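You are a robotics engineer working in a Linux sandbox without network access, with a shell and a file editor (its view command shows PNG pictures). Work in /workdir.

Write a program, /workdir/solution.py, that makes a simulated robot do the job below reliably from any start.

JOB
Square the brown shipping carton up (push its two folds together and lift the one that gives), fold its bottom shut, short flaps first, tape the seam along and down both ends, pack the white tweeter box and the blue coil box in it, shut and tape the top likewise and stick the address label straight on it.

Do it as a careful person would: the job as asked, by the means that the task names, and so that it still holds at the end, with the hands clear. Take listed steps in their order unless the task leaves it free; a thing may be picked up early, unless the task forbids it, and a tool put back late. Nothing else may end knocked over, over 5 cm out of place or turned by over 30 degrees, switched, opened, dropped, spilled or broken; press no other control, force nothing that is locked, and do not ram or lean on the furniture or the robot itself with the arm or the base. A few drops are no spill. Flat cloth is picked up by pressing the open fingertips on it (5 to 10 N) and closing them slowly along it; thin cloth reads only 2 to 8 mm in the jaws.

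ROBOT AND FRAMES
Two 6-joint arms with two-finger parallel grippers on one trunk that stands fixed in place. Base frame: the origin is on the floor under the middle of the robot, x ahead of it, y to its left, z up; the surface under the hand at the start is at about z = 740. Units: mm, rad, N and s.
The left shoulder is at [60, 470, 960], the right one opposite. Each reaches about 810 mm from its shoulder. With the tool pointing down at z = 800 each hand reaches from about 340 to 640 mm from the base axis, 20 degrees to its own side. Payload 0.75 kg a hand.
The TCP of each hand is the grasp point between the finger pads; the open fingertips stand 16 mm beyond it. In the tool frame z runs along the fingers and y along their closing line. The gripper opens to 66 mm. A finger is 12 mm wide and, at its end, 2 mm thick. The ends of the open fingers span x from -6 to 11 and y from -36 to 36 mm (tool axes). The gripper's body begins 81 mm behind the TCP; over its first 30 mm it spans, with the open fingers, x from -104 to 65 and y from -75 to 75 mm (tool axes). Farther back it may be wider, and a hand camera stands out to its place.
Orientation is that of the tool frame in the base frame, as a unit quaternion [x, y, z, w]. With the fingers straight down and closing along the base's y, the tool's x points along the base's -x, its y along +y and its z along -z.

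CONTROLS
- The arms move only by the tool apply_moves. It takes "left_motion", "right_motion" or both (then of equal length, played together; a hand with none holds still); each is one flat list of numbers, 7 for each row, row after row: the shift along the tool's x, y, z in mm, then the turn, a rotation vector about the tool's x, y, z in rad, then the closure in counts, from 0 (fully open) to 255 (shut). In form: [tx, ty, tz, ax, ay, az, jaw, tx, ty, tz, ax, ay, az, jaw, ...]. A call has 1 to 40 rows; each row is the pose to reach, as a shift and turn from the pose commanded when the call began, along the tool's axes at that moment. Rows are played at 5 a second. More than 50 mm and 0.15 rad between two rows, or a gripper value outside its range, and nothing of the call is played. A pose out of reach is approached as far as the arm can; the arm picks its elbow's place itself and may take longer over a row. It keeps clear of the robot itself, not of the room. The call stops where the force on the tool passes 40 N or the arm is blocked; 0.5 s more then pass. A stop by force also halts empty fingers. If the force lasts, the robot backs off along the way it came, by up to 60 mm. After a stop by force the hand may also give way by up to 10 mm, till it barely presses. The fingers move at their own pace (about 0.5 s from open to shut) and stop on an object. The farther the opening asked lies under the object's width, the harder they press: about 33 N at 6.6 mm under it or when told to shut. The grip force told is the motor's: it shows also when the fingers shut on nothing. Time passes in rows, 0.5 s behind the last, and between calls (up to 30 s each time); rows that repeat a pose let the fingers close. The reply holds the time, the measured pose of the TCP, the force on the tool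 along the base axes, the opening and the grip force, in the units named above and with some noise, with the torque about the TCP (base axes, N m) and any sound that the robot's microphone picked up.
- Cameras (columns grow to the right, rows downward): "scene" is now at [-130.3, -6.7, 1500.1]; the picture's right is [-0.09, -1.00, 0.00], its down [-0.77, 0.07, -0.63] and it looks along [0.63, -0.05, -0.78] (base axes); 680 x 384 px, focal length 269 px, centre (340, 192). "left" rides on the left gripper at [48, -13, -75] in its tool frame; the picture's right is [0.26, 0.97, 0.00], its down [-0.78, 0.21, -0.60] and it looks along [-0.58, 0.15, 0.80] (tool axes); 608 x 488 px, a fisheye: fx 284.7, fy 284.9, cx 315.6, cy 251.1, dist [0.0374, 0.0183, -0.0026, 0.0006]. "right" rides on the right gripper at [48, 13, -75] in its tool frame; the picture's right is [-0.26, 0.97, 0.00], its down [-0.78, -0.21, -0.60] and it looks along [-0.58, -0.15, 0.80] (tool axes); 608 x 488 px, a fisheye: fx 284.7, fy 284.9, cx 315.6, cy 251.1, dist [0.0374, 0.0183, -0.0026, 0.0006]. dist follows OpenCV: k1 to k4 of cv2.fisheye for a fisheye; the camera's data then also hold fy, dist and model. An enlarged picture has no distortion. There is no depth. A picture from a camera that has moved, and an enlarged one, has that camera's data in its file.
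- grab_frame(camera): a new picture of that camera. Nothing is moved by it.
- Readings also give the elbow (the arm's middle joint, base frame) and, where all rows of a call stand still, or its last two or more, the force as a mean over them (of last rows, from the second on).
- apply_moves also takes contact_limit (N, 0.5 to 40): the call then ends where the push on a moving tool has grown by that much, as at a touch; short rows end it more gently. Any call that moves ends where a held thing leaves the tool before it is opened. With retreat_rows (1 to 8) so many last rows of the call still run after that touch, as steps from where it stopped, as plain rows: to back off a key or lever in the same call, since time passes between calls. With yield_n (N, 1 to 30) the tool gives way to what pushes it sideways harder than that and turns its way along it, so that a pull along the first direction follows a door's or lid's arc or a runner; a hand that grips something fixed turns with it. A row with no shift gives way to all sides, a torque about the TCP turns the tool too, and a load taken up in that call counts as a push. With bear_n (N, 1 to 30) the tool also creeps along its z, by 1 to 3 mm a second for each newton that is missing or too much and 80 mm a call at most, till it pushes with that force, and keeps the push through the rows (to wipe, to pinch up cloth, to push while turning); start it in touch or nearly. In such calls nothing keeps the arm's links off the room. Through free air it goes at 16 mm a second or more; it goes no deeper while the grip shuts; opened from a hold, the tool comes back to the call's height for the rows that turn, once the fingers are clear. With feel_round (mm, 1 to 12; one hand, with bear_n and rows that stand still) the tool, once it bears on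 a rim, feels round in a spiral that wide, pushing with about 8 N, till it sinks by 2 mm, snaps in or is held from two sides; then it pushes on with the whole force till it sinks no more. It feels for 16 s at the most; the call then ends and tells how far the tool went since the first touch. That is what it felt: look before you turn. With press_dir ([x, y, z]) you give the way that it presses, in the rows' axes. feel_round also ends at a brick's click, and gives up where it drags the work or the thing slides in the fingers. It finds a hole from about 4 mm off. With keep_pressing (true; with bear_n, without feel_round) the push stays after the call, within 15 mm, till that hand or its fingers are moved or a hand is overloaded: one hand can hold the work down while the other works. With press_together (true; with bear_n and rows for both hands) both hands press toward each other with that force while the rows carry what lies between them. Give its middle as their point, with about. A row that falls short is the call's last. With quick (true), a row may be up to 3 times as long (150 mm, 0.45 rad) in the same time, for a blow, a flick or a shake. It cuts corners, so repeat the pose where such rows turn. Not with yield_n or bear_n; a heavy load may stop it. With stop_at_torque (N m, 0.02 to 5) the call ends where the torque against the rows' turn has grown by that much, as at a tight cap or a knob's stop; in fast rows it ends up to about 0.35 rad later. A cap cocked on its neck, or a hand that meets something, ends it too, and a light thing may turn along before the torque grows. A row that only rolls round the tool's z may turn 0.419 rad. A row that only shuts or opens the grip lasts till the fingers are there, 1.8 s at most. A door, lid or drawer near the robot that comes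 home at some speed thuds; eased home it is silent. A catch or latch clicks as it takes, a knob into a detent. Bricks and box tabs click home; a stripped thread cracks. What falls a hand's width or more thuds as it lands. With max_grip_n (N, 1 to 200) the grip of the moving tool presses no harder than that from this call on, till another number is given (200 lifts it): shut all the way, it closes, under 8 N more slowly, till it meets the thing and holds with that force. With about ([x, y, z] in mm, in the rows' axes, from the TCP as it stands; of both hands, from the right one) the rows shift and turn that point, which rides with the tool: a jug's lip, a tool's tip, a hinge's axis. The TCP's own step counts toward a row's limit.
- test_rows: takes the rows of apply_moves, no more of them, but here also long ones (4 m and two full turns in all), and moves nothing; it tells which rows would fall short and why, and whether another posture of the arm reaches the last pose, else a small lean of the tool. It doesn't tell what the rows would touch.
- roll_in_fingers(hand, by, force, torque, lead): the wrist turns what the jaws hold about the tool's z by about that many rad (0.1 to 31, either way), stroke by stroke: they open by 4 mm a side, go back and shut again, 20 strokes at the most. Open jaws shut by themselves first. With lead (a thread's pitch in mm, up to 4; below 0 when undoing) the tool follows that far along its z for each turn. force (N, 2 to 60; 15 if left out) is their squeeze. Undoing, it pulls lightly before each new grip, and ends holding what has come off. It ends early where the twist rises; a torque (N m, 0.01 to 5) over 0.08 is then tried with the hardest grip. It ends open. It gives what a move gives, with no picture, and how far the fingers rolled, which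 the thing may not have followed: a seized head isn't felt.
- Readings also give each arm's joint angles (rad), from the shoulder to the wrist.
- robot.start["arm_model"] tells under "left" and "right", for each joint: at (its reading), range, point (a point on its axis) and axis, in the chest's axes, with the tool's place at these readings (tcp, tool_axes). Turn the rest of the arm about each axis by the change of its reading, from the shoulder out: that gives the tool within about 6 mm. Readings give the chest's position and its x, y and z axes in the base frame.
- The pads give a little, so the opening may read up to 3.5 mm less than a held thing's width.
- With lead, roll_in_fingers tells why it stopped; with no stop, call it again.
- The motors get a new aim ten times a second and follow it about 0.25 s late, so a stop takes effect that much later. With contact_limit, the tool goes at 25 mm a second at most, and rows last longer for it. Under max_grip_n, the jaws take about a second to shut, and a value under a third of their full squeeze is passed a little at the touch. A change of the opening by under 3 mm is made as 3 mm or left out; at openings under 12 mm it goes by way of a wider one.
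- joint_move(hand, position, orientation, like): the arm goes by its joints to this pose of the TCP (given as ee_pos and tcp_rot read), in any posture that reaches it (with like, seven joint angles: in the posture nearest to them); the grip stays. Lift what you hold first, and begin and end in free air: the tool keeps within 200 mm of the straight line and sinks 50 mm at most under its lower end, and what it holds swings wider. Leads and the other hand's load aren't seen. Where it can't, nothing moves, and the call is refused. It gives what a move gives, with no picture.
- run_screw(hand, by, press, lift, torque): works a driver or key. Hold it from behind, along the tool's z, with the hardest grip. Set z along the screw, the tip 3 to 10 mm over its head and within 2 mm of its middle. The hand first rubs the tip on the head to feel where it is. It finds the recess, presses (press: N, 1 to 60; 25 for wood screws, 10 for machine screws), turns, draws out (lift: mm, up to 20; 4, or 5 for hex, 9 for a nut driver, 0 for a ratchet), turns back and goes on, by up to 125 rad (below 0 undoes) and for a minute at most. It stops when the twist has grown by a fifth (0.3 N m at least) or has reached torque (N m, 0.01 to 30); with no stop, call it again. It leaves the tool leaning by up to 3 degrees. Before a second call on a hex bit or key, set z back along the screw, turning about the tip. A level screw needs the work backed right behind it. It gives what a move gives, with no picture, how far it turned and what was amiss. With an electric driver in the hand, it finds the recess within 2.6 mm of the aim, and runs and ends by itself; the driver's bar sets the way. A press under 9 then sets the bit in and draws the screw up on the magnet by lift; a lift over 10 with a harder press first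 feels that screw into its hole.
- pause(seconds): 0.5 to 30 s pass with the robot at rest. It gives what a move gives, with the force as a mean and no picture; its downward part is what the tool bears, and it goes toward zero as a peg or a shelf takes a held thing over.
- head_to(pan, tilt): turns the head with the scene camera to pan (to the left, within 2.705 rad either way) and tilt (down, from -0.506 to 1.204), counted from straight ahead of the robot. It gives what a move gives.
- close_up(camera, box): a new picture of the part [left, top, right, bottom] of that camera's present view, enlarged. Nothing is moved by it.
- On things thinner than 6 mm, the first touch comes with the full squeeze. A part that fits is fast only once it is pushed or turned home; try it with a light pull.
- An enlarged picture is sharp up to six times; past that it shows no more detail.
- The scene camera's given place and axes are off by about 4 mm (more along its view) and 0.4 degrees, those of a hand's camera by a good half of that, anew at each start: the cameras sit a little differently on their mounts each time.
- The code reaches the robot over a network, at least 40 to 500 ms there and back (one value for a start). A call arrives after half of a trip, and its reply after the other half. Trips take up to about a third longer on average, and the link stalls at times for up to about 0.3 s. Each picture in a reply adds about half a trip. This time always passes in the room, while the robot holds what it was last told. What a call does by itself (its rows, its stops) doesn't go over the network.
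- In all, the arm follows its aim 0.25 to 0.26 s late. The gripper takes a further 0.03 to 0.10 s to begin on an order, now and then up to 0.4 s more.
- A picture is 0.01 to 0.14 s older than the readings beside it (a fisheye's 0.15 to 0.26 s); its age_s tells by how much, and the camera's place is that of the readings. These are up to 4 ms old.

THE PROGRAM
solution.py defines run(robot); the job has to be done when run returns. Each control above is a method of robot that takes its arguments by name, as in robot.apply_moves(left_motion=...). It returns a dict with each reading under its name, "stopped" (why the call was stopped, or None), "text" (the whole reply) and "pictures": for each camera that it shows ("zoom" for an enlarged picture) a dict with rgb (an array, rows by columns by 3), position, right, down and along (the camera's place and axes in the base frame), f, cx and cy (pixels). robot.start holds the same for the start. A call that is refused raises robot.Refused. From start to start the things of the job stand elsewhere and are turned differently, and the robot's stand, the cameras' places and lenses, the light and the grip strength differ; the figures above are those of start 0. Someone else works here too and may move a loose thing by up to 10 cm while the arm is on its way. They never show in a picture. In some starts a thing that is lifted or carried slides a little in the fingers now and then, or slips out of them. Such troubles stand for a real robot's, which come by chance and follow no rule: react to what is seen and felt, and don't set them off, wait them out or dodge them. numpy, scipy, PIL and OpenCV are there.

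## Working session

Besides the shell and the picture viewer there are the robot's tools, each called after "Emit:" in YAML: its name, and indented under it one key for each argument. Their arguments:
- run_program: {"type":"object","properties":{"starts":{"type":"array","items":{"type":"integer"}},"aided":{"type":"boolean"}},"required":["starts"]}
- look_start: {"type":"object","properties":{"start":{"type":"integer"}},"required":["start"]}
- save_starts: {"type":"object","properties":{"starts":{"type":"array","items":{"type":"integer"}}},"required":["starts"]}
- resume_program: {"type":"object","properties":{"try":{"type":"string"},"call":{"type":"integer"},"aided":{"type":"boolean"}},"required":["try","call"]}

Start 0 reads:
clock: 0.0
left_ee_pos: [287.2, -31.9, 949.1]
left_tcp_rot: [0.001, 1.0, 0.008, -0.003]
left_ft_force: [0.6, 1.3, 0.5]
left_moment: [-0.01, -0.02, 0.02]
left_finger_gap: 65.9
left_grasp_force: 0.2
left_joint angles: [1.145, 0.789, 0.0, 0.717, 0.0, 1.653, 1.143]
left_elbow: [165.3, 238.1, 1129.0]
right_ee_pos: [374.9, -432.7, 1045.3]
right_tcp_rot: [-0.001, 1.0, 0.0, -0.005]
right_ft_force: [0.8, -0.7, 0.2]
right_moment: [-0.01, -0.02, 0.0]
right_finger_gap: 65.9
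right_grasp_force: 0.0
right_joint angles: [0.117, -0.131, 0.0, 1.768, 0.002, 1.515, 0.115]
right_elbow: [80.2, -468.0, 1264.9]
chest position: [-0.1, 0.0, 960.2]
chest axes: [[1.0, 0.0, 0.0], [0.0, 1.0, 0.0], [0.0, 0.0, 1.0]]
head pan, tilt: [-0.086, 0.887]
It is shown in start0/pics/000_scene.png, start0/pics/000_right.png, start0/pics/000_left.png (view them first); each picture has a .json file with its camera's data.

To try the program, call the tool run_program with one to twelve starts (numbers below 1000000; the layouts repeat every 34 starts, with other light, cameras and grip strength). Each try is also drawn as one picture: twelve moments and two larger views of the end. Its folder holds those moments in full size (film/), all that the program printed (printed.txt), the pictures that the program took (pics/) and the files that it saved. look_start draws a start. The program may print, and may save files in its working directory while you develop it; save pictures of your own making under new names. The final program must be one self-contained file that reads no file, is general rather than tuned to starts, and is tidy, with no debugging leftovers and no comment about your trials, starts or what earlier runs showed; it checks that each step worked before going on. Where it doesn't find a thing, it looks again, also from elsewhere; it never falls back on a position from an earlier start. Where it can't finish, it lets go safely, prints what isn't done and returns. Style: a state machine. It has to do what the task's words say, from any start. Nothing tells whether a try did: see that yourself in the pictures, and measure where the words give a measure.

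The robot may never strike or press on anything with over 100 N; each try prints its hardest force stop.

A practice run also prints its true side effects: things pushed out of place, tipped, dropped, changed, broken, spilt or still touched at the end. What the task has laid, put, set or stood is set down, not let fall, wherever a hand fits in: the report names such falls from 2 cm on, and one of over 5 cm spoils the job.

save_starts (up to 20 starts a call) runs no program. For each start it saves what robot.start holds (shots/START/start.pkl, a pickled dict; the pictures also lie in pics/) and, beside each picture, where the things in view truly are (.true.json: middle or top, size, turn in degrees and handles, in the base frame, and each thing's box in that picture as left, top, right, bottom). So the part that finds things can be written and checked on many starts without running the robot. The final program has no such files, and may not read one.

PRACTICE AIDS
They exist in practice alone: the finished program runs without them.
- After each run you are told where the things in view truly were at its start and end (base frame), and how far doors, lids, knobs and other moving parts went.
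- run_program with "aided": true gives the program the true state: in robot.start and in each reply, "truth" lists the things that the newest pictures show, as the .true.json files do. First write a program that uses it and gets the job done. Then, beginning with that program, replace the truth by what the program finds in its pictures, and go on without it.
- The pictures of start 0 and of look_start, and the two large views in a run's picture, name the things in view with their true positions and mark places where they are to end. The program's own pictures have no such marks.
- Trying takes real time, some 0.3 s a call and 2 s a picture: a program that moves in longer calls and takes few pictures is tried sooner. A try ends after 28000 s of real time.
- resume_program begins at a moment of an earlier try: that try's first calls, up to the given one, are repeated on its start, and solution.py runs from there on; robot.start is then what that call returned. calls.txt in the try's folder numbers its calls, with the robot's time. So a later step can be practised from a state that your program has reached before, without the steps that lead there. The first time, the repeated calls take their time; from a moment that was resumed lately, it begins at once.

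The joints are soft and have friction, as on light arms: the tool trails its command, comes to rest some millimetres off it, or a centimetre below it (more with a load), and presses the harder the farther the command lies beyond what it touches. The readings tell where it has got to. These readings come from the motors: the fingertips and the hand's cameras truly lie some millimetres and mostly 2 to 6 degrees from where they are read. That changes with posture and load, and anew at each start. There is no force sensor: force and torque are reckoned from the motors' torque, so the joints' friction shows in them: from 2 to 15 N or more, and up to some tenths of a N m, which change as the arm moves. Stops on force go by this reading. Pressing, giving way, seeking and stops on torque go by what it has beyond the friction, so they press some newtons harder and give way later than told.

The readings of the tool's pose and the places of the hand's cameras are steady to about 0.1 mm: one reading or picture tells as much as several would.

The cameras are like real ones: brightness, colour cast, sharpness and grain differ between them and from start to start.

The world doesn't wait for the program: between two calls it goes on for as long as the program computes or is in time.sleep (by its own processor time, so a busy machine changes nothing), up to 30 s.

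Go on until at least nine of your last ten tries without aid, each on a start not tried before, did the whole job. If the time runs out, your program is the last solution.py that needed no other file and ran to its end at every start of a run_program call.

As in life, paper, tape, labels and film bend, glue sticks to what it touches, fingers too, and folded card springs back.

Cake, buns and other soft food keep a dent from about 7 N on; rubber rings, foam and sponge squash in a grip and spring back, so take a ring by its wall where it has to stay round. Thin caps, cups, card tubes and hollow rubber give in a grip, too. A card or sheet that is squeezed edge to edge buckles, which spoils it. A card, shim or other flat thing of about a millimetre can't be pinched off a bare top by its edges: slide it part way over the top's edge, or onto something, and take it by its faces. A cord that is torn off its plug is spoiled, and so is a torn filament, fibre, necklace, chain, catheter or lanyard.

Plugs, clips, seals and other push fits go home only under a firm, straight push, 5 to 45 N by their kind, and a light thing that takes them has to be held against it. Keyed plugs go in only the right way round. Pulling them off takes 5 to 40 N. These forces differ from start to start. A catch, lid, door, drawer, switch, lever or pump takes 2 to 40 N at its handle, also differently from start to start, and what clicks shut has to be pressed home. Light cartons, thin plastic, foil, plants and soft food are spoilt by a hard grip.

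```bash
cd /workdir; ls -laR . | head -50; cat start0/pics/*.json; nproc; free -g; python3 -V; pip list 2>/dev/null
```

```text
.:
total 16
drwxr-xr-x  4 agent agent 4096 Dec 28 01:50 .
drwxr-xr-x 22 root  root  4096 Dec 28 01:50 ..
drwxr-xr-x  2 agent agent 4096 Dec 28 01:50 pics
drwxr-xr-x  3 agent agent 4096 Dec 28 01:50 start0

./pics:
total 8
drwxr-xr-x 2 agent agent 4096 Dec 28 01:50 .
drwxr-xr-x 4 agent agent 4096 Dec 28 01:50 ..

./start0:
total 12
drwxr-xr-x 3 agent agent 4096 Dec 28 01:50 .
drwxr-xr-x 4 agent agent 4096 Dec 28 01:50 ..
drwxr-xr-x 2 agent agent 4096 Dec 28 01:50 pics

./start0/pics:
total 1276
drwxr-xr-x 2 agent agent   4096 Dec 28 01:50 .
drwxr-xr-x 3 agent agent   4096 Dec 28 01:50 ..
-rw-r--r-- 1 agent agent    270 Jan  1  1970 000_left.json
-rw-r--r-- 1 agent agent 453833 Jan  1  1970 000_left.png
-rw-r--r-- 1 agent agent    273 Jan  1  1970 000_right.json
-rw-r--r-- 1 agent agent 399943 Jan  1  1970 000_right.png
-rw-r--r-- 1 agent agent    197 Jan  1  1970 000_scene.json
-rw-r--r-- 1 agent agent 429033 Jan  1  1970 000_scene.png
{"position": [239.3, -45.6, 1024.4], "right": [-0.254, 0.9671, 0.0144], "down": [0.7788, 0.1957, 0.596], "along": [0.5735, 0.1626, -0.8029], "f": 284.7, "cx": 315.6, "cy": 251.1, "fy": 284.9, "dist": [0.0374, 0.0183, -0.0026, 0.0006], "model": "fisheye", "age_s": 0.215}{"position": [328.5, -420.1, 1121.7], "right": [0.2541, 0.9672, -0.0035], "down": [0.7814, -0.2031, 0.59], "along": [0.5699, -0.1526, -0.8073], "f": 284.7, "cx": 315.6, "cy": 251.1, "fy": 284.9, "dist": [0.0374, 0.0183, -0.0026, 0.0006], "model": "fisheye", "age_s": 0.191}{"position": [-130.3, -6.7, 1500.1], "right": [-0.0861, -0.9963, 0.0], "down": [-0.7723, 0.0667, -0.6317], "along": [0.6294, -0.0544, -0.7752], "f": 269.2, "cx": 340.0, "cy": 192.0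, "age_s": 0.028}2
               total        used        free      shared  buff/cache   available
Mem:               3           0           3           0           0           3
Swap:              0           0           0
Python 3.13.15
```

View /workdir/start0/pics/000_scene.png

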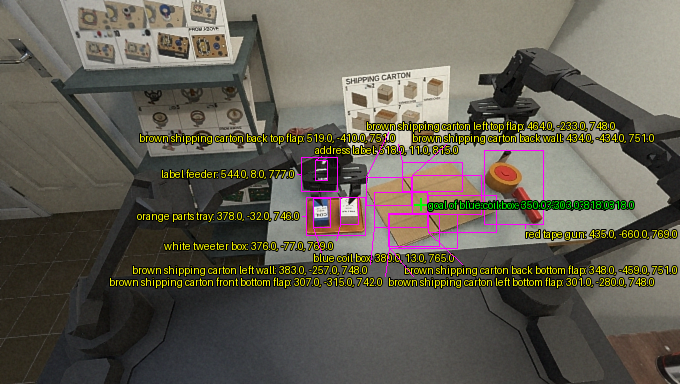

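View /workdir/start0/pics/000_right.png

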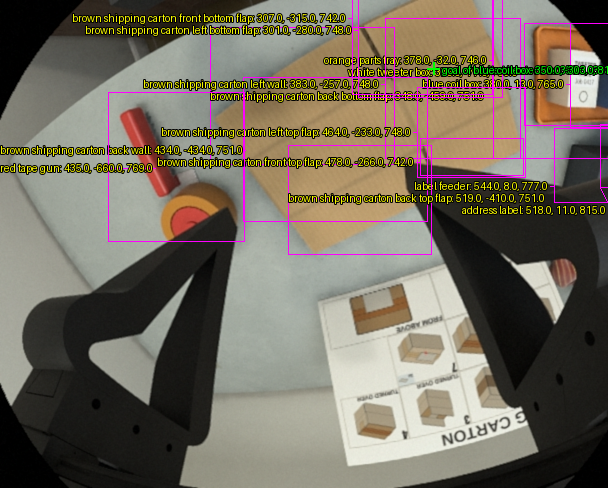

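View /workdir/start0/pics/000_left.png

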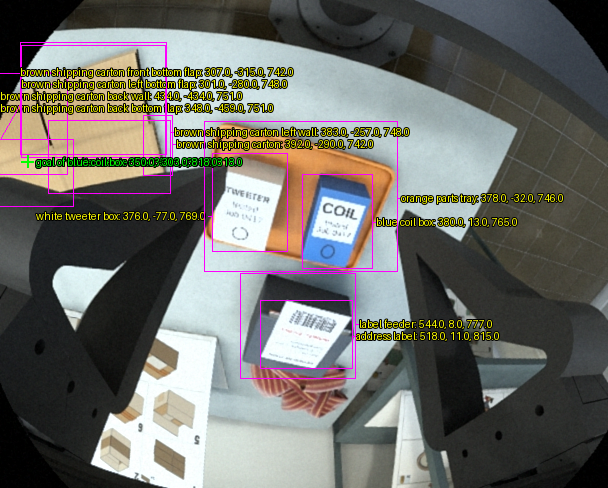

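Emit:
save_starts:
  starts: [0,1,2,3,4,5,6,7,8,9,10,11,12,13,14,15,16,17,18,19]

```text
shots/0: start.pkl, pics/000_scene.true.json, pics/000_right.true.json, pics/000_left.true.json
shots/1: start.pkl, pics/000_scene.true.json, pics/000_right.true.json, pics/000_left.true.json
shots/2: start.pkl, pics/000_scene.true.json, pics/000_right.true.json, pics/000_left.true.json
shots/3: start.pkl, pics/000_scene.true.json, pics/000_right.true.json, pics/000_left.true.json
shots/4: start.pkl, pics/000_scene.true.json, pics/000_right.true.json, pics/000_left.true.json
shots/5: start.pkl, pics/000_scene.true.json, pics/000_right.true.json, pics/000_left.true.json
shots/6: start.pkl, pics/000_scene.true.json, pics/000_right.true.json, pics/000_left.true.json
shots/7: start.pkl, pics/000_scene.true.json, pics/000_right.true.json, pics/000_left.true.json
shots/8: start.pkl, pics/000_scene.true.json, pics/000_right.true.json, pics/000_left.true.json
shots/9: start.pkl, pics/000_scene.true.json, pics/000_right.true.json, pics/000_left.true.json
shots/10: start.pkl, pics/000_scene.true.json, pics/000_right.true.json, pics/000_left.true.json
shots/11: start.pkl, pics/000_scene.true.json, pics/000_right.true.json, pics/000_left.true.json
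shots/12: start.pkl, pics/000_scene.true.json, pics/000_right.true.json, pics/000_left.true.json
shots/13: start.pkl, pics/000_scene.true.json, pics/000_right.true.json, pics/000_left.true.json
shots/14: start.pkl, pics/000_scene.true.json, pics/000_right.true.json, pics/000_left.true.json
shots/15: start.pkl, pics/000_scene.true.json, pics/000_right.true.json, pics/000_left.true.json
shots/16: start.pkl, pics/000_scene.true.json, pics/000_right.true.json, pics/000_left.true.json
shots/17: start.pkl, pics/000_scene.true.json, pics/000_right.true.json, pics/000_left.true.json
shots/18: start.pkl, pics/000_scene.true.json, pics/000_right.true.json, pics/000_left.true.json
shots/19: start.pkl, pics/000_scene.true.json, pics/000_right.true.json, pics/000_left.true.json
```

```bash
cd /workdir; python3 -c "
import numpy, scipy, PIL, cv2
print(numpy.__version__, scipy.__version__, PIL.__version__, cv2.__version__)
try:
    import matplotlib; print('mpl')
except Exception as e: print(e)
"; ls -R shots | head -30; df -h .
```

```text
2.3.5 1.16.1 12.3.0 4.12.0
No module named 'matplotlib'
shots:
0
1
10
11
12
13
14
15
16
17
18
19
2
3
4
5
6
7
8
9

shots/0:
pics
start.pkl

shots/0/pics:
000_left.json
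000_left.png
000_left.true.json
Filesystem      Size  Used Avail Use% Mounted on
/dev/vda        252G  1.4G   80G   2% /
```

Emit:
save_starts:
  starts: [20,21,22,23,24,25,26,27,28,29,30,31,32,33]

```text
shots/20: start.pkl, pics/000_scene.true.json, pics/000_right.true.json, pics/000_left.true.json
shots/21: start.pkl, pics/000_scene.true.json, pics/000_right.true.json, pics/000_left.true.json
shots/22: start.pkl, pics/000_scene.true.json, pics/000_right.true.json, pics/000_left.true.json
shots/23: start.pkl, pics/000_scene.true.json, pics/000_right.true.json, pics/000_left.true.json
shots/24: start.pkl, pics/000_scene.true.json, pics/000_right.true.json, pics/000_left.true.json
shots/25: start.pkl, pics/000_scene.true.json, pics/000_right.true.json, pics/000_left.true.json
shots/26: start.pkl, pics/000_scene.true.json, pics/000_right.true.json, pics/000_left.true.json
shots/27: start.pkl, pics/000_scene.true.json, pics/000_right.true.json, pics/000_left.true.json
shots/28: start.pkl, pics/000_scene.true.json, pics/000_right.true.json, pics/000_left.true.json
shots/29: start.pkl, pics/000_scene.true.json, pics/000_right.true.json, pics/000_left.true.json
shots/30: start.pkl, pics/000_scene.true.json, pics/000_right.true.json, pics/000_left.true.json
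shots/31: start.pkl, pics/000_scene.true.json, pics/000_right.true.json, pics/000_left.true.json
shots/32: start.pkl, pics/000_scene.true.json, pics/000_right.true.json, pics/000_left.true.json
shots/33: start.pkl, pics/000_scene.true.json, pics/000_right.true.json, pics/000_left.true.json
```

```bash
cd /workdir; cat shots/0/pics/000_scene.true.json; echo; python3 -c "
import pickle
s=pickle.load(open('shots/0/start.pkl','rb'))
for k,v in s.items():
    if k!='pictures': print(k, ':', v)
for k,v in s['pictures'].items(): print(k, {a:b for a,b in v.items() if a!='rgb'})
"
```

```text
{"time_s": 0.0, "things": [{"name": "brown shipping carton", "centre": [392.0, -290.0, 742.0], "size": [220.0, 101.0, 4.0], "yaw": -74.0, "tilt": 0, "foot_top_z": [740.0, 743.0]}, {"name": "white tweeter box", "centre": [376.0, -77.0, 769.0], "size": [56.0, 75.0, 48.0], "yaw": 86.0, "tilt": 0, "foot_top_z": [745.0, 793.0], "box": [340, 197, 358, 224]}, {"name": "brown shipping carton inside", "top": [350.0, -303.0, 818.0], "size": [208.0, 138.0], "yaw": -74.0}, {"name": "blue coil box", "centre": [380.0, 13.0, 765.0], "size": [50.0, 85.0, 40.0], "yaw": 90.0, "tilt": 0, "foot_top_z": [745.0, 785.0], "box": [313, 198, 330, 227]}, {"name": "address label", "centre": [518.0, 11.0, 815.0], "size": [76.0, 114.0, 0.0], "yaw": -98.0, "tilt": 0, "foot_top_z": [814.0, 816.0], "box": [315, 160, 327, 180]}, {"name": "orange parts tray", "centre": [378.0, -32.0, 746.0], "size": [190.0, 140.0, 13.0], "yaw": 88.0, "tilt": 0, "foot_top_z": [740.0, 753.0], "box": [306, 197, 365, 235]}, {"name": "brown shipping carton back bottom flap", "centre": [348.0, -459.0, 751.0], "handles": [[330.0, -501.0, 751.0]], "moves": "turns", "axis": [0.28, -0.96, 0.0], "pivot": [385.0, -448.0, 751.0], "now": 0.0, "shut_open":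 [90.0, 0.0], "box": [428, 195, 496, 232]}, {"name": "brown shipping carton back wall", "centre": [434.0, -434.0, 751.0], "moves": "turns", "axis": [-0.96, -0.28, 0.0], "pivot": [464.0, -540.0, 749.0], "now": 178.0, "shut_open": [90.0, 0.0], "box": [412, 175, 481, 214]}, {"name": "label feeder", "centre": [544.0, 8.0, 777.0], "size": [120.0, 118.0, 75.0], "yaw": -98.0, "tilt": 0, "foot_top_z": [740.0, 815.0], "box": [301, 157, 337, 191]}, {"name": "brown shipping carton left wall", "centre": [383.0, -257.0, 748.0], "moves": "turns", "axis": [-0.96, -0.28, 0.0], "pivot": [403.0, -329.0, 749.0], "now": 2.0, "shut_open": [90.0, 0.0], "box": [374, 192, 427, 227]}, {"name": "brown shipping carton left bottom flap", "centre": [301.0, -280.0, 748.0], "handles": [[279.0, -311.0, 749.0]], "moves": "turns", "axis": [0.28, -0.96, 0.03], "pivot": [338.0, -269.0, 748.0], "now": 0.0, "shut_open": [90.0, 0.0], "box": [388, 213, 439, 246]}, {"name": "brown shipping carton back top flap", "centre": [519.0, -410.0, 751.0], "handles": [[548.0, -402.0, 751.0]], "moves": "turns", "axis": [-0.28, 0.96, 0.0], "pivot": [482.0, -420.0, 751.0], "now": 0.0, "shut_open": [90.0, 0.0], "box": [402, 162, 462, 191]}, {"name": "brown shipping carton front bottom flap", "centre": [307.0, -315.0, 742.0], "handles": [[269.0, -289.0, 742.0]], "moves": "turns", "axis": [-0.28, 0.96, 0.0], "pivot": [344.0, -304.0, 742.0], "now": 0.0, "shut_open": [90.0, 0.0], "box": [389, 214, 457, 248]}, {"name": "brown shipping carton left top flap", "centre": [464.0, -233.0, 748.0], "handles": [[493.0, -225.0, 748.0]], "moves": "turns", "axis": [-0.28, 0.96, -0.03], "pivot": [428.0, -244.0, 748.0], "now": 0.0, "shut_open": [90.0, 0.0], "box": [366, 177, 411, 205]}, {"name": "brown shipping carton front top flap", "centre":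 [478.0, -266.0, 742.0], "handles": [[506.0, -258.0, 742.0]], "moves": "turns", "axis": [0.28, -0.96, 0.0], "pivot": [441.0, -276.0, 742.0], "now": 0.0, "shut_open": [90.0, 0.0]}, {"name": "red tape gun", "centre": [435.0, -660.0, 769.0], "size": [307.0, 125.0, 58.0], "yaw": 0.0, "tilt": 0, "foot_top_z": [740.0, 798.0], "handles": [[342.0, -677.0, 769.0]], "box": [484, 150, 543, 224]}]}
stopped : None
text : clock: 0.0
left_ee_pos: [287.2, -31.9, 949.1]
left_tcp_rot: [0.001, 1.0, 0.008, -0.003]
left_ft_force: [0.6, 1.3, 0.5]
left_moment: [-0.01, -0.02, 0.02]
left_finger_gap: 65.9
left_grasp_force: 0.2
left_joint angles: [1.145, 0.789, 0.0, 0.717, 0.0, 1.653, 1.143]
left_elbow: [165.3, 238.1, 1129.0]
right_ee_pos: [374.9, -432.7, 1045.3]
right_tcp_rot: [-0.001, 1.0, 0.0, -0.005]
right_ft_force: [0.8, -0.7, 0.2]
right_moment: [-0.01, -0.02, 0.0]
right_finger_gap: 65.9
right_grasp_force: 0.0
right_joint angles: [0.117, -0.131, 0.0, 1.768, 0.002, 1.515, 0.115]
right_elbow: [80.2, -468.0, 1264.9]
chest position: [-0.1, 0.0, 960.2]
chest axes: [[1.0, 0.0, 0.0], [0.0, 1.0, 0.0], [0.0, 0.0, 1.0]]
head pan, tilt: [-0.086, 0.887]
clock : 0.0
left_ee_pos : [287.2, -31.9, 949.1]
left_tcp_rot : [0.001, 1.0, 0.008, -0.003]
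left_ft_force : [0.6, 1.3, 0.5]
left_moment : [-0.01, -0.02, 0.02]
left_finger_gap : 65.9
left_grasp_force : 0.2
left_joint angles : [1.145, 0.789, 0.0, 0.717, 0.0, 1.653, 1.143]
left_elbow : [165.3, 238.1, 1129.0]
right_ee_pos : [374.9, -432.7, 1045.3]
right_tcp_rot : [-0.001, 1.0, 0.0, -0.005]
right_ft_force : [0.8, -0.7, 0.2]
right_moment : [-0.01, -0.02, 0.0]
right_finger_gap : 65.9
right_grasp_force : 0.0
right_joint angles : [0.117, -0.131, 0.0, 1.768, 0.002, 1.515, 0.115]
right_elbow : [80.2, -468.0, 1264.9]
chest position : [-0.1, 0.0, 960.2]
chest axes : [[1.0, 0.0, 0.0], [0.0, 1.0, 0.0], [0.0, 0.0, 1.0]]
head pan, tilt : [-0.086, 0.887]
arm_model : {'left': {'at': [1.14546, 0.78819, 0.0, 0.71698, 0.0, 1.65283, 1.14232], 'range': [[-3.05433, 3.05433], [-1.81514, 1.22173], [0.0, 0.0], [0.03491, 3.10669], [-3.05433, 3.05433], [-1.8326, 2.19911], [-3.05433, 3.05433]], 'point': [[60.0, 470.0, -48.0], [60.0, 470.0, 0.0], [60.0, 470.0, 0.0], [165.1, 238.0, 169.3], [247.4, 56.2, 182.4], [288.6, -34.7, 188.9], [287.9, -33.1, 84.2]], 'axis': [[0.0, 0.0, -1.0], [0.9109, 0.4126, 0.0], [0.0, 0.0, 0.0], [0.9109, 0.4126, 0.0], [-0.4117, 0.909, -0.0655], [0.9109, 0.4126, 0.0], [0.0068, -0.015, 0.9999]], 'slides': [False, False, False, False, False, False, False], 'tcp': [287.3, -31.7, -10.8], 'tool_axes': [[-1.0, 0.0023, 0.0061], [0.0024, 0.9999, 0.015], [-0.006, 0.015, -0.9999]]}, 'right': {'at': [0.11764, -0.13038, 0.0, 1.76854, 0.00087, 1.5146, 0.11519], 'range': [[-3.05433, 3.05433], [-1.81514, 1.22173], [0.0, 0.0], [0.03491, 3.10669], [-3.05433, 3.05433], [-1.8326, 2.19911], [-3.05433, 3.05433]], 'point': [[60.0, -470.0, -48.1], [60.0, -470.0, 0.0], [60.0, -470.0, 0.0], [79.9, -467.6, 305.2], [278.1, -444.2, 291.7], [377.1, -432.5, 285.0], [376.0, -432.6, 180.3]], 'axis':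 [[0.0, 0.0, 1.0], [-0.1174, 0.9931, 0.0], [0.0, 0.0, 0.0], [-0.1174, 0.9931, 0.0], [0.9908, 0.1171, -0.0673], [-0.1173, 0.9931, 0.0009], [-0.0111, -0.0004, -0.9999]], 'slides': [False, False, False, False, False, False, False], 'tcp': [375.0, -432.6, 85.3], 'tool_axes': [[-0.9999, -0.0016, 0.0103], [-0.0016, 1.0, -0.0004], [-0.0103, -0.0004, -0.9999]]}}
scene {'position': array([-130.3,   -6.7, 1500.1]), 'right': array([-0.0861, -0.9963,  0.    ]), 'down': array([-0.7723,  0.0667, -0.6317]), 'along': array([ 0.6294, -0.0544, -0.7752]), 'f': 269.2, 'cx': 340.0, 'cy': 192.0, 'age_s': 0.028}
right {'position': array([ 328.5, -420.1, 1121.7]), 'right': array([ 0.2541,  0.9672, -0.0035]), 'down': array([ 0.7814, -0.2031,  0.59  ]), 'along': array([ 0.5699, -0.1526, -0.8073]), 'f': 284.7, 'cx': 315.6, 'cy': 251.1, 'fy': 284.9, 'dist': array([ 0.0374,  0.0183, -0.0026,  0.0006]), 'model': 'fisheye', 'age_s': 0.191}
left {'position': array([ 239.3,  -45.6, 1024.4]), 'right': array([-0.254 ,  0.9671,  0.0144]), 'down': array([0.7788, 0.1957, 0.596 ]), 'along': array([ 0.5735,  0.1626, -0.8029]), 'f': 284.7, 'cx': 315.6, 'cy': 251.1, 'fy': 284.9, 'dist': array([ 0.0374,  0.0183, -0.0026,  0.0006]), 'model': 'fisheye', 'age_s': 0.215}
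```

```bash
cd /workdir; mkdir -p tools scratch; cat > tools/ls_starts.py <<'E'
import json,pickle,numpy as np
for s in range(34):
    T={}
    for c in ('scene','left','right'):
        for t in json.load(open(f'shots/{s}/pics/000_{c}.true.json'))['things']: T[t['name']]=t
    st=pickle.load(open(f'shots/{s}/start.pkl','rb'))
    def f(n):
        t=T.get(n)
        if not t: return 'none'
        return '%s y%s s%s'%([int(x) for x in t.get('centre',t.get('top'))],int(t.get('yaw')),[int(x) for x in t['size']])
    print(s,'C',f('brown shipping carton'),'I',f('brown shipping carton inside'),'G',f('red tape gun'))
    print('     W',f('white tweeter box'),'B',f('blue coil box'),'L',f('address label'))
    print('     ',st['left_ee_pos'],st['right_ee_pos'],st['head pan, tilt'],st['chest position'], [n for n in T if 'carton' not in n and n not in ('red tape gun','white tweeter box','blue coil box','address label','label feeder','orange parts tray')])
E
python3 tools/ls_starts.py
python3 -c "
from PIL import Image
W=Image.new('RGB',(680*3,384*4))
for i in range(12):
    W.paste(Image.open(f'shots/{i}/pics/000_scene.png'),(i%3*680,i//3*384))
W.save('scratch/m.png')
"
```

```text
0 C [392, -290, 742] y-74 s[220, 101, 4] I [350, -303, 818] y-74 s[208, 138] G [435, -660, 769] y0 s[307, 125, 58]
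     W [376, -77, 769] y86 s[56, 75, 48] B [380, 13, 765] y90 s[50, 85, 40] L [518, 11, 815] y-98 s[76, 114, 0]
      [287.2, -31.9, 949.1] [374.9, -432.7, 1045.3] [-0.086, 0.887] [-0.1, 0.0, 960.2] []
1 C [382, -320, 742] y16 s[220, 101, 4] I [394, -363, 818] y16 s[208, 138] G [479, -657, 769] y0 s[307, 125, 58]
     W [317, 2, 769] y-77 s[56, 75, 48] B [341, -84, 765] y-73 s[50, 85, 40] L [487, 66, 815] y-92 s[76, 114, 0]
      [286.8, -38.6, 948.6] [392.5, -431.6, 1081.4] [0.049, 1.066] [-0.1, 0.0, 960.1] []
2 C none I [434, -293, 818] y-83 s[208, 138] G none
     W [444, 1, 769] y75 s[56, 75, 48] B [465, 89, 765] y79 s[50, 85, 40] L [606, -27, 815] y-103 s[76, 114, 0]
      [289.6, 21.2, 1073.6] [317.2, -308.4, 1055.3] [-0.131, 0.998] [0.2, -0.2, 959.9] []
3 C [409, -287, 742] y-69 s[220, 101, 4] I [367, -303, 818] y-69 s[208, 138] G [399, -646, 769] y6 s[307, 125, 58]
     W [334, 41, 769] y-103 s[56, 75, 48] B [317, -48, 765] y-99 s[50, 85, 40] L [473, 86, 815] y-89 s[76, 114, 0]
      [289.5, 20.5, 1035.0] [363.4, -422.6, 1003.9] [-0.379, 0.843] [-0.3, 0.0, 959.9] []
4 C [342, -371, 742] y-65 s[220, 101, 4] I [301, -390, 818] y-65 s[208, 138] G [345, -723, 769] y5 s[307, 125, 58]
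     W [304, -81, 769] y77 s[56, 75, 48] B [322, 7, 765] y81 s[50, 85, 40] L [461, -99, 815] y-80 s[76, 114, 0]
      [288.3, -24.1, 979.6] [348.3, -412.3, 1000.8] [-0.281, 0.824] [0.0, -0.1, 959.8] []
5 C [470, -226, 742] y-53 s[220, 101, 4] I [434, -253, 818] y-53 s[208, 138] G [583, -654, 769] y-2 s[307, 125, 58]
     W [432, 103, 769] y-88 s[56, 75, 48] B [438, 13, 765] y-84 s[50, 85, 40] L [584, 92, 815] y-118 s[76, 114, 0]
      [352.4, 33.3, 991.6] [429.8, -339.0, 979.9] [-0.208, 1.086] [0.1, -0.1, 960.1] []
6 C [436, -279, 742] y-93 s[220, 101, 4] I [391, -277, 818] y-93 s[208, 138] G none
     W [407, 59, 769] y-96 s[56, 75, 48] B [401, -31, 765] y-92 s[50, 85, 40] L [547, 42, 815] y-82 s[76, 114, 0]
      [349.2, 60.1, 1031.1] [316.3, -338.1, 1006.8] [-0.298, 0.873] [-0.1, -0.1, 960.1] []
7 C [397, -307, 742] y-58 s[220, 101, 4] I [359, -330, 818] y-58 s[208, 138] G none
     W [357, -45, 769] y101 s[56, 75, 48] B [337, 43, 765] y105 s[50, 85, 40] L [509, 70, 815] y-110 s[76, 114, 0]
      [353.4, 21.6, 998.5] [427.3, -381.0, 1047.6] [-0.469, 1.0] [-0.1, 0.1, 959.8] []
8 C none I [431, -327, 818] y-77 s[208, 138] G none
     W [393, -10, 769] y169 s[56, 75, 48] B [304, 4, 765] y173 s[50, 85, 40] L [513, 36, 815] y-88 s[76, 114, 0]
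      [289.4, -12.0, 949.1] [343.2, -300.7, 1041.1] [-0.286, 0.866] [0.1, 0.0, 959.8] []
9 C none I [416, -219, 818] y-87 s[208, 138] G [417, -622, 769] y10 s[307, 125, 58]
     W [335, 0, 769] y68 s[56, 75, 48] B [365, 84, 765] y72 s[50, 85, 40] L [515, 49, 815] y-105 s[76, 114, 0]
      [288.1, 36.9, 1071.7] [411.6, -363.4, 1059.7] [-0.485, 0.897] [-0.0, -0.1, 959.9] []
10 C [432, -266, 742] y-114 s[220, 101, 4] I [391, -248, 818] y-114 s[208, 138] G none
     W [372, -56, 769] y95 s[56, 75, 48] B [361, 33, 765] y99 s[50, 85, 40] L [508, 36, 815] y-100 s[76, 114, 0]
      [349.7, 53.3, 1026.6] [463.4, -375.7, 992.4] [-0.002, 0.93] [0.2, 0.1, 960.0] []
11 C none I [382, -333, 818] y-98 s[208, 138] G none
     W [424, -78, 769] y-170 s[56, 75, 48] B [336, -97, 765] y-166 s[50, 85, 40] L [556, -23, 815] y-85 s[76, 114, 0]
      [408.5, 564.2, 937.7] [309.5, -356.5, 986.1] [-0.117, 0.86] [0.1, 0.1, 960.2] []
12 C none I [424, -372, 818] y85 s[208, 138] G [369, -682, 769] y19 s[307, 125, 58]
     W [329, -28, 769] y88 s[56, 75, 48] B [328, 62, 765] y92 s[50, 85, 40] L [465, 41, 815] y-83 s[76, 114, 0]
      [288.2, -27.1, 948.5] [340.7, -398.8, 1025.2] [-0.028, 1.042] [0.0, 0.1, 959.9] []
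13 C [377, -223, 742] y-97 s[220, 101, 4] I [333, -217, 818] y-97 s[208, 138] G none
     W [327, 72, 769] y-93 s[56, 75, 48] B [326, -18, 765] y-89 s[50, 85, 40] L [490, -5, 815] y-83 s[76, 114, 0]
      [290.0, 9.4, 1055.6] [337.9, -246.9, 1072.8] [0.0, 0.85] [0.1, -0.1, 959.9] []
14 C [406, -313, 742] y-94 s[220, 101, 4] I [362, -310, 818] y-94 s[208, 138] G none
     W [380, 17, 769] y-167 s[56, 75, 48] B [292, -5, 765] y-163 s[50, 85, 40] L [508, -14, 815] y-101 s[76, 114, 0]
      [353.8, 22.4, 993.0] [323.2, -321.9, 1017.5] [-0.435, 0.909] [-0.0, 0.1, 960.2] ['red grille cloth']
15 C none I [411, -275, 818] y-127 s[208, 138] G none
     W [335, -65, 769] y96 s[56, 75, 48] B [322, 24, 765] y100 s[50, 85, 40] L [498, 46, 815] y-63 s[76, 114, 0]
      [353.8, 17.6, 976.2] [347.5, -318.6, 1010.3] [-0.016, 0.878] [0.2, -0.0, 960.1] ['red grille cloth']
16 C [443, -236, 742] y-79 s[220, 101, 4] I [399, -245, 818] y-79 s[208, 138] G none
     W [322, 79, 769] y-76 s[56, 75, 48] B [346, -8, 765] y-72 s[50, 85, 40] L [494, 20, 815] y-110 s[76, 114, 0]
      [349.9, 56.7, 1025.1] [332.0, -254.9, 1077.4] [0.049, 0.895] [0.0, 0.1, 960.0] []
17 C [438, -282, 742] y-84 s[220, 101, 4] I [394, -286, 818] y-84 s[208, 138] G [430, -655, 769] y5 s[307, 125, 58]
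     W [341, 16, 769] y-100 s[56, 75, 48] B [329, -74, 765] y-96 s[50, 85, 40] L [499, 25, 815] y-90 s[76, 114, 0]
      [290.2, 12.8, 1076.0] [362.5, -331.8, 1053.9] [-0.225, 0.813] [-0.2, -0.0, 960.1] []
18 C [402, -367, 742] y-74 s[220, 101, 4] I [359, -379, 818] y-74 s[208, 138] G [411, -706, 769] y14 s[307, 125, 58]
     W [310, 0, 769] y-92 s[56, 75, 48] B [310, -90, 765] y-88 s[50, 85, 40] L [462, 3, 815] y-88 s[76, 114, 0]
      [285.3, -46.3, 947.9] [295.1, -382.6, 983.8] [-0.501, 0.988] [0.1, 0.0, 959.9] []
19 C none I [479, -331, 818] y-102 s[208, 138] G [480, -705, 769] y5 s[307, 125, 58]
     W [385, 25, 769] y-92 s[56, 75, 48] B [385, -65, 765] y-88 s[50, 85, 40] L [549, -25, 815] y-90 s[76, 114, 0]
      [398.8, 592.7, 939.3] [359.6, -404.9, 1046.2] [-0.504, 0.855] [0.0, -0.1, 960.0] []
20 C [411, -316, 742] y-105 s[220, 101, 4] I [368, -305, 818] y-105 s[208, 138] G [420, -656, 769] y-9 s[307, 125, 58]
     W [319, -20, 769] y1 s[56, 75, 48] B [409, -15, 765] y5 s[50, 85, 40] L [512, -11, 815] y-90 s[76, 114, 0]
      [290.5, 5.5, 1042.0] [288.4, -368.8, 1044.8] [-0.098, 0.756] [0.1, 0.0, 960.2] []
21 C [373, -295, 742] y-66 s[220, 101, 4] I [332, -313, 818] y-66 s[208, 138] G [446, -665, 769] y15 s[307, 125, 58]
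     W [354, -48, 769] y98 s[56, 75, 48] B [339, 40, 765] y102 s[50, 85, 40] L [510, 22, 815] y-74 s[76, 114, 0]
      [288.7, -19.1, 999.9] [361.0, -377.7, 1051.3] [-0.461, 1.063] [-0.2, -0.1, 960.0] []
22 C [430, -237, 742] y-70 s[220, 101, 4] I [388, -252, 818] y-70 s[208, 138] G none
     W [385, 66, 769] y-178 s[56, 75, 48] B [296, 59, 765] y-174 s[50, 85, 40] L [510, 32, 815] y-93 s[76, 114, 0]
      [352.0, 37.4, 999.1] [448.3, -345.3, 1021.6] [0.084, 0.857] [-0.2, 0.2, 960.0] []
23 C [374, -306, 742] y-80 s[220, 101, 4] I [330, -313, 818] y-80 s[208, 138] G [483, -671, 769] y10 s[307, 125, 58]
     W [300, -64, 769] y1 s[56, 75, 48] B [390, -60, 765] y5 s[50, 85, 40] L [527, 36, 815] y-88 s[76, 114, 0]
      [287.2, -36.8, 948.2] [342.2, -427.0, 982.8] [-0.377, 0.742] [-0.0, -0.1, 960.0] []
24 C none I [485, -270, 818] y-104 s[208, 138] G none
     W [420, 30, 769] y-105 s[56, 75, 48] B [399, -57, 765] y-101 s[50, 85, 40] L [568, 2, 815] y-77 s[76, 114, 0]
      [349.4, 57.4, 982.9] [354.7, -347.3, 1054.9] [-0.291, 0.719] [-0.1, 0.1, 960.0] []
25 C [420, -355, 742] y-90 s[220, 101, 4] I [376, -355, 818] y-90 s[208, 138] G [430, -705, 769] y5 s[307, 125, 58]
     W [311, -151, 769] y88 s[56, 75, 48] B [311, -61, 765] y92 s[50, 85, 40] L [499, -25, 815] y-90 s[76, 114, 0]
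      [287.1, -39.0, 968.6] [285.8, -417.0, 1018.3] [-0.134, 1.0] [0.1, 0.1, 960.1] []
26 C [393, -358, 742] y-110 s[220, 101, 4] I [352, -343, 818] y-110 s[208, 138] G [482, -689, 769] y-1 s[307, 125, 58]
     W [338, -11, 769] y-75 s[56, 75, 48] B [364, -97, 765] y-71 s[50, 85, 40] L [519, 7, 815] y-86 s[76, 114, 0]
      [290.0, -11.9, 1039.9] [267.0, -417.4, 980.7] [-0.29, 0.93] [0.0, -0.0, 959.9] []
27 C [383, -249, 742] y-73 s[220, 101, 4] I [340, -262, 818] y-73 s[208, 138] G [460, -595, 769] y10 s[307, 125, 58]
     W [339, 22, 769] y93 s[56, 75, 48] B [330, 111, 765] y97 s[50, 85, 40] L [507, 14, 815] y-123 s[76, 114, 0]
      [352.9, 21.9, 979.3] [425.9, -382.9, 1026.8] [0.077, 0.949] [-0.1, -0.0, 960.0] []
28 C [389, -291, 742] y-93 s[220, 101, 4] I [344, -288, 818] y-93 s[208, 138] G none
     W [357, 91, 769] y-98 s[56, 75, 48] B [347, 1, 765] y-94 s[50, 85, 40] L [502, 72, 815] y-73 s[76, 114, 0]
      [354.0, 0.7, 992.8] [363.6, -297.7, 1040.4] [-0.257, 1.093] [0.1, 0.1, 960.1] []
29 C [458, -292, 742] y-96 s[220, 101, 4] I [414, -288, 818] y-96 s[208, 138] G [455, -667, 769] y-7 s[307, 125, 58]
     W [371, -20, 769] y-93 s[56, 75, 48] B [370, -110, 765] y-89 s[50, 85, 40] L [510, 5, 815] y-82 s[76, 114, 0]
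      [354.3, 5.1, 992.8] [320.5, -373.9, 1034.4] [-0.37, 1.026] [-0.0, -0.2, 960.1] []
30 C [412, -318, 742] y-91 s[220, 101, 4] I [368, -317, 818] y-91 s[208, 138] G none
     W [298, -47, 769] y-25 s[56, 75, 48] B [380, -82, 765] y-21 s[50, 85, 40] L [517, -3, 815] y-99 s[76, 114, 0]
      [289.6, -14.0, 992.6] [264.0, -384.2, 1040.5] [-0.257, 1.086] [0.2, 0.1, 960.1] []
31 C none I [453, -310, 818] y-76 s[208, 138] G [470, -708, 769] y15 s[307, 125, 58]
     W [393, 12, 769] y-98 s[56, 75, 48] B [384, -78, 765] y-94 s[50, 85, 40] L [530, -18, 815] y-98 s[76, 114, 0]
      [290.0, 2.2, 1043.4] [402.1, -415.5, 973.6] [-0.613, 0.829] [0.1, 0.0, 960.3] []
32 C [411, -246, 742] y-82 s[220, 101, 4] I [367, -252, 818] y-82 s[208, 138] G [409, -647, 769] y-2 s[307, 125, 58]
     W [403, 23, 769] y178 s[56, 75, 48] B [313, 23, 765] y-178 s[50, 85, 40] L [515, -22, 815] y-104 s[76, 114, 0]
      [288.2, 34.1, 1061.5] [385.4, -384.1, 1046.0] [0.019, 0.768] [-0.1, 0.0, 960.0] []
33 C none I [418, -305, 818] y-92 s[208, 138] G [430, -702, 769] y5 s[307, 125, 58]
     W [402, 69, 769] y178 s[56, 75, 48] B [312, 69, 765] y-178 s[50, 85, 40] L [507, -16, 815] y-91 s[76, 114, 0]
      [289.8, 14.7, 1046.3] [307.7, -328.2, 974.1] [-0.243, 1.028] [-0.0, -0.1, 960.1] []
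```

View /workdir/scratch/m.png

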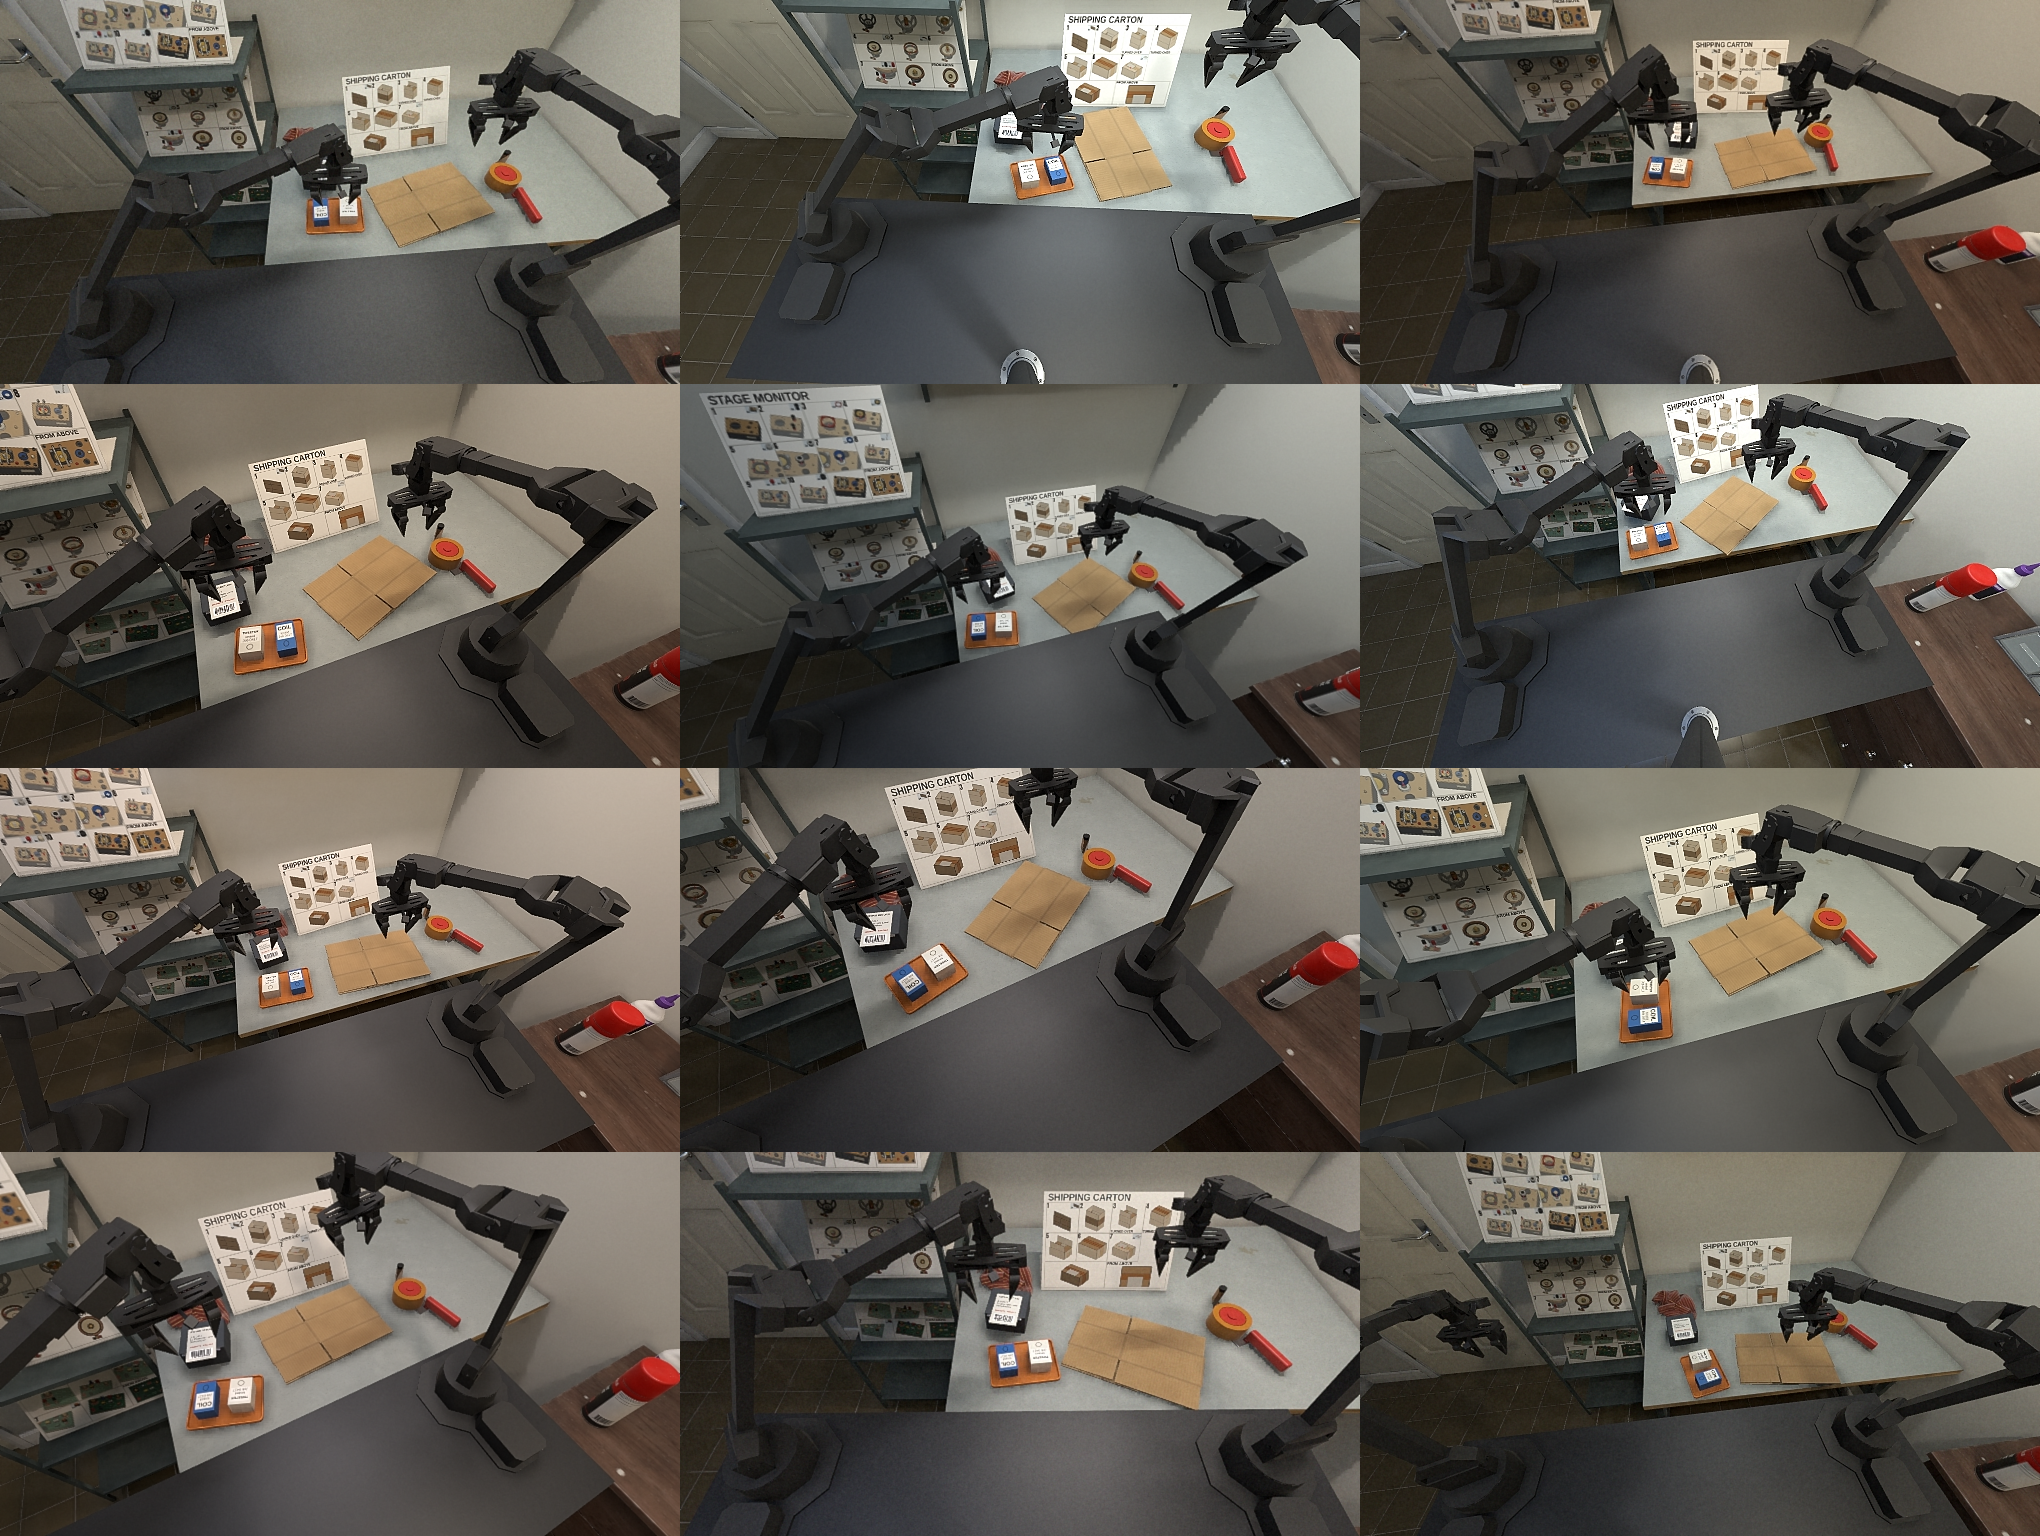

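```bash
cd /workdir; cat > solution.py <<'E'
import numpy as np, json
def run(robot):
    print([m for m in dir(robot) if not m.startswith('_')])
    for t in robot.start.get('truth',[]): print(t)
    r=robot.close_up(camera='scene',box=[335,55,465,165]); print(r['text'])
    print({k:v for k,v in r['pictures']['zoom'].items() if k!='rgb'}, r['pictures']['zoom']['rgb'].shape)
    robot.close_up(camera='scene',box=[340,70,400,120])
    robot.close_up(camera='scene',box=[395,65,455,115])
    robot.close_up(camera='scene',box=[345,105,455,160])
    robot.close_up(camera='scene',box=[470,140,560,230])
    robot.close_up(camera='scene',box=[355,150,505,255])
    robot.close_up(camera='right',box=[300,250,560,480])
    robot.close_up(camera='right',box=[90,90,250,250])
    robot.close_up(camera='left',box=[230,260,380,420])
E
```

```text
(no output)
```

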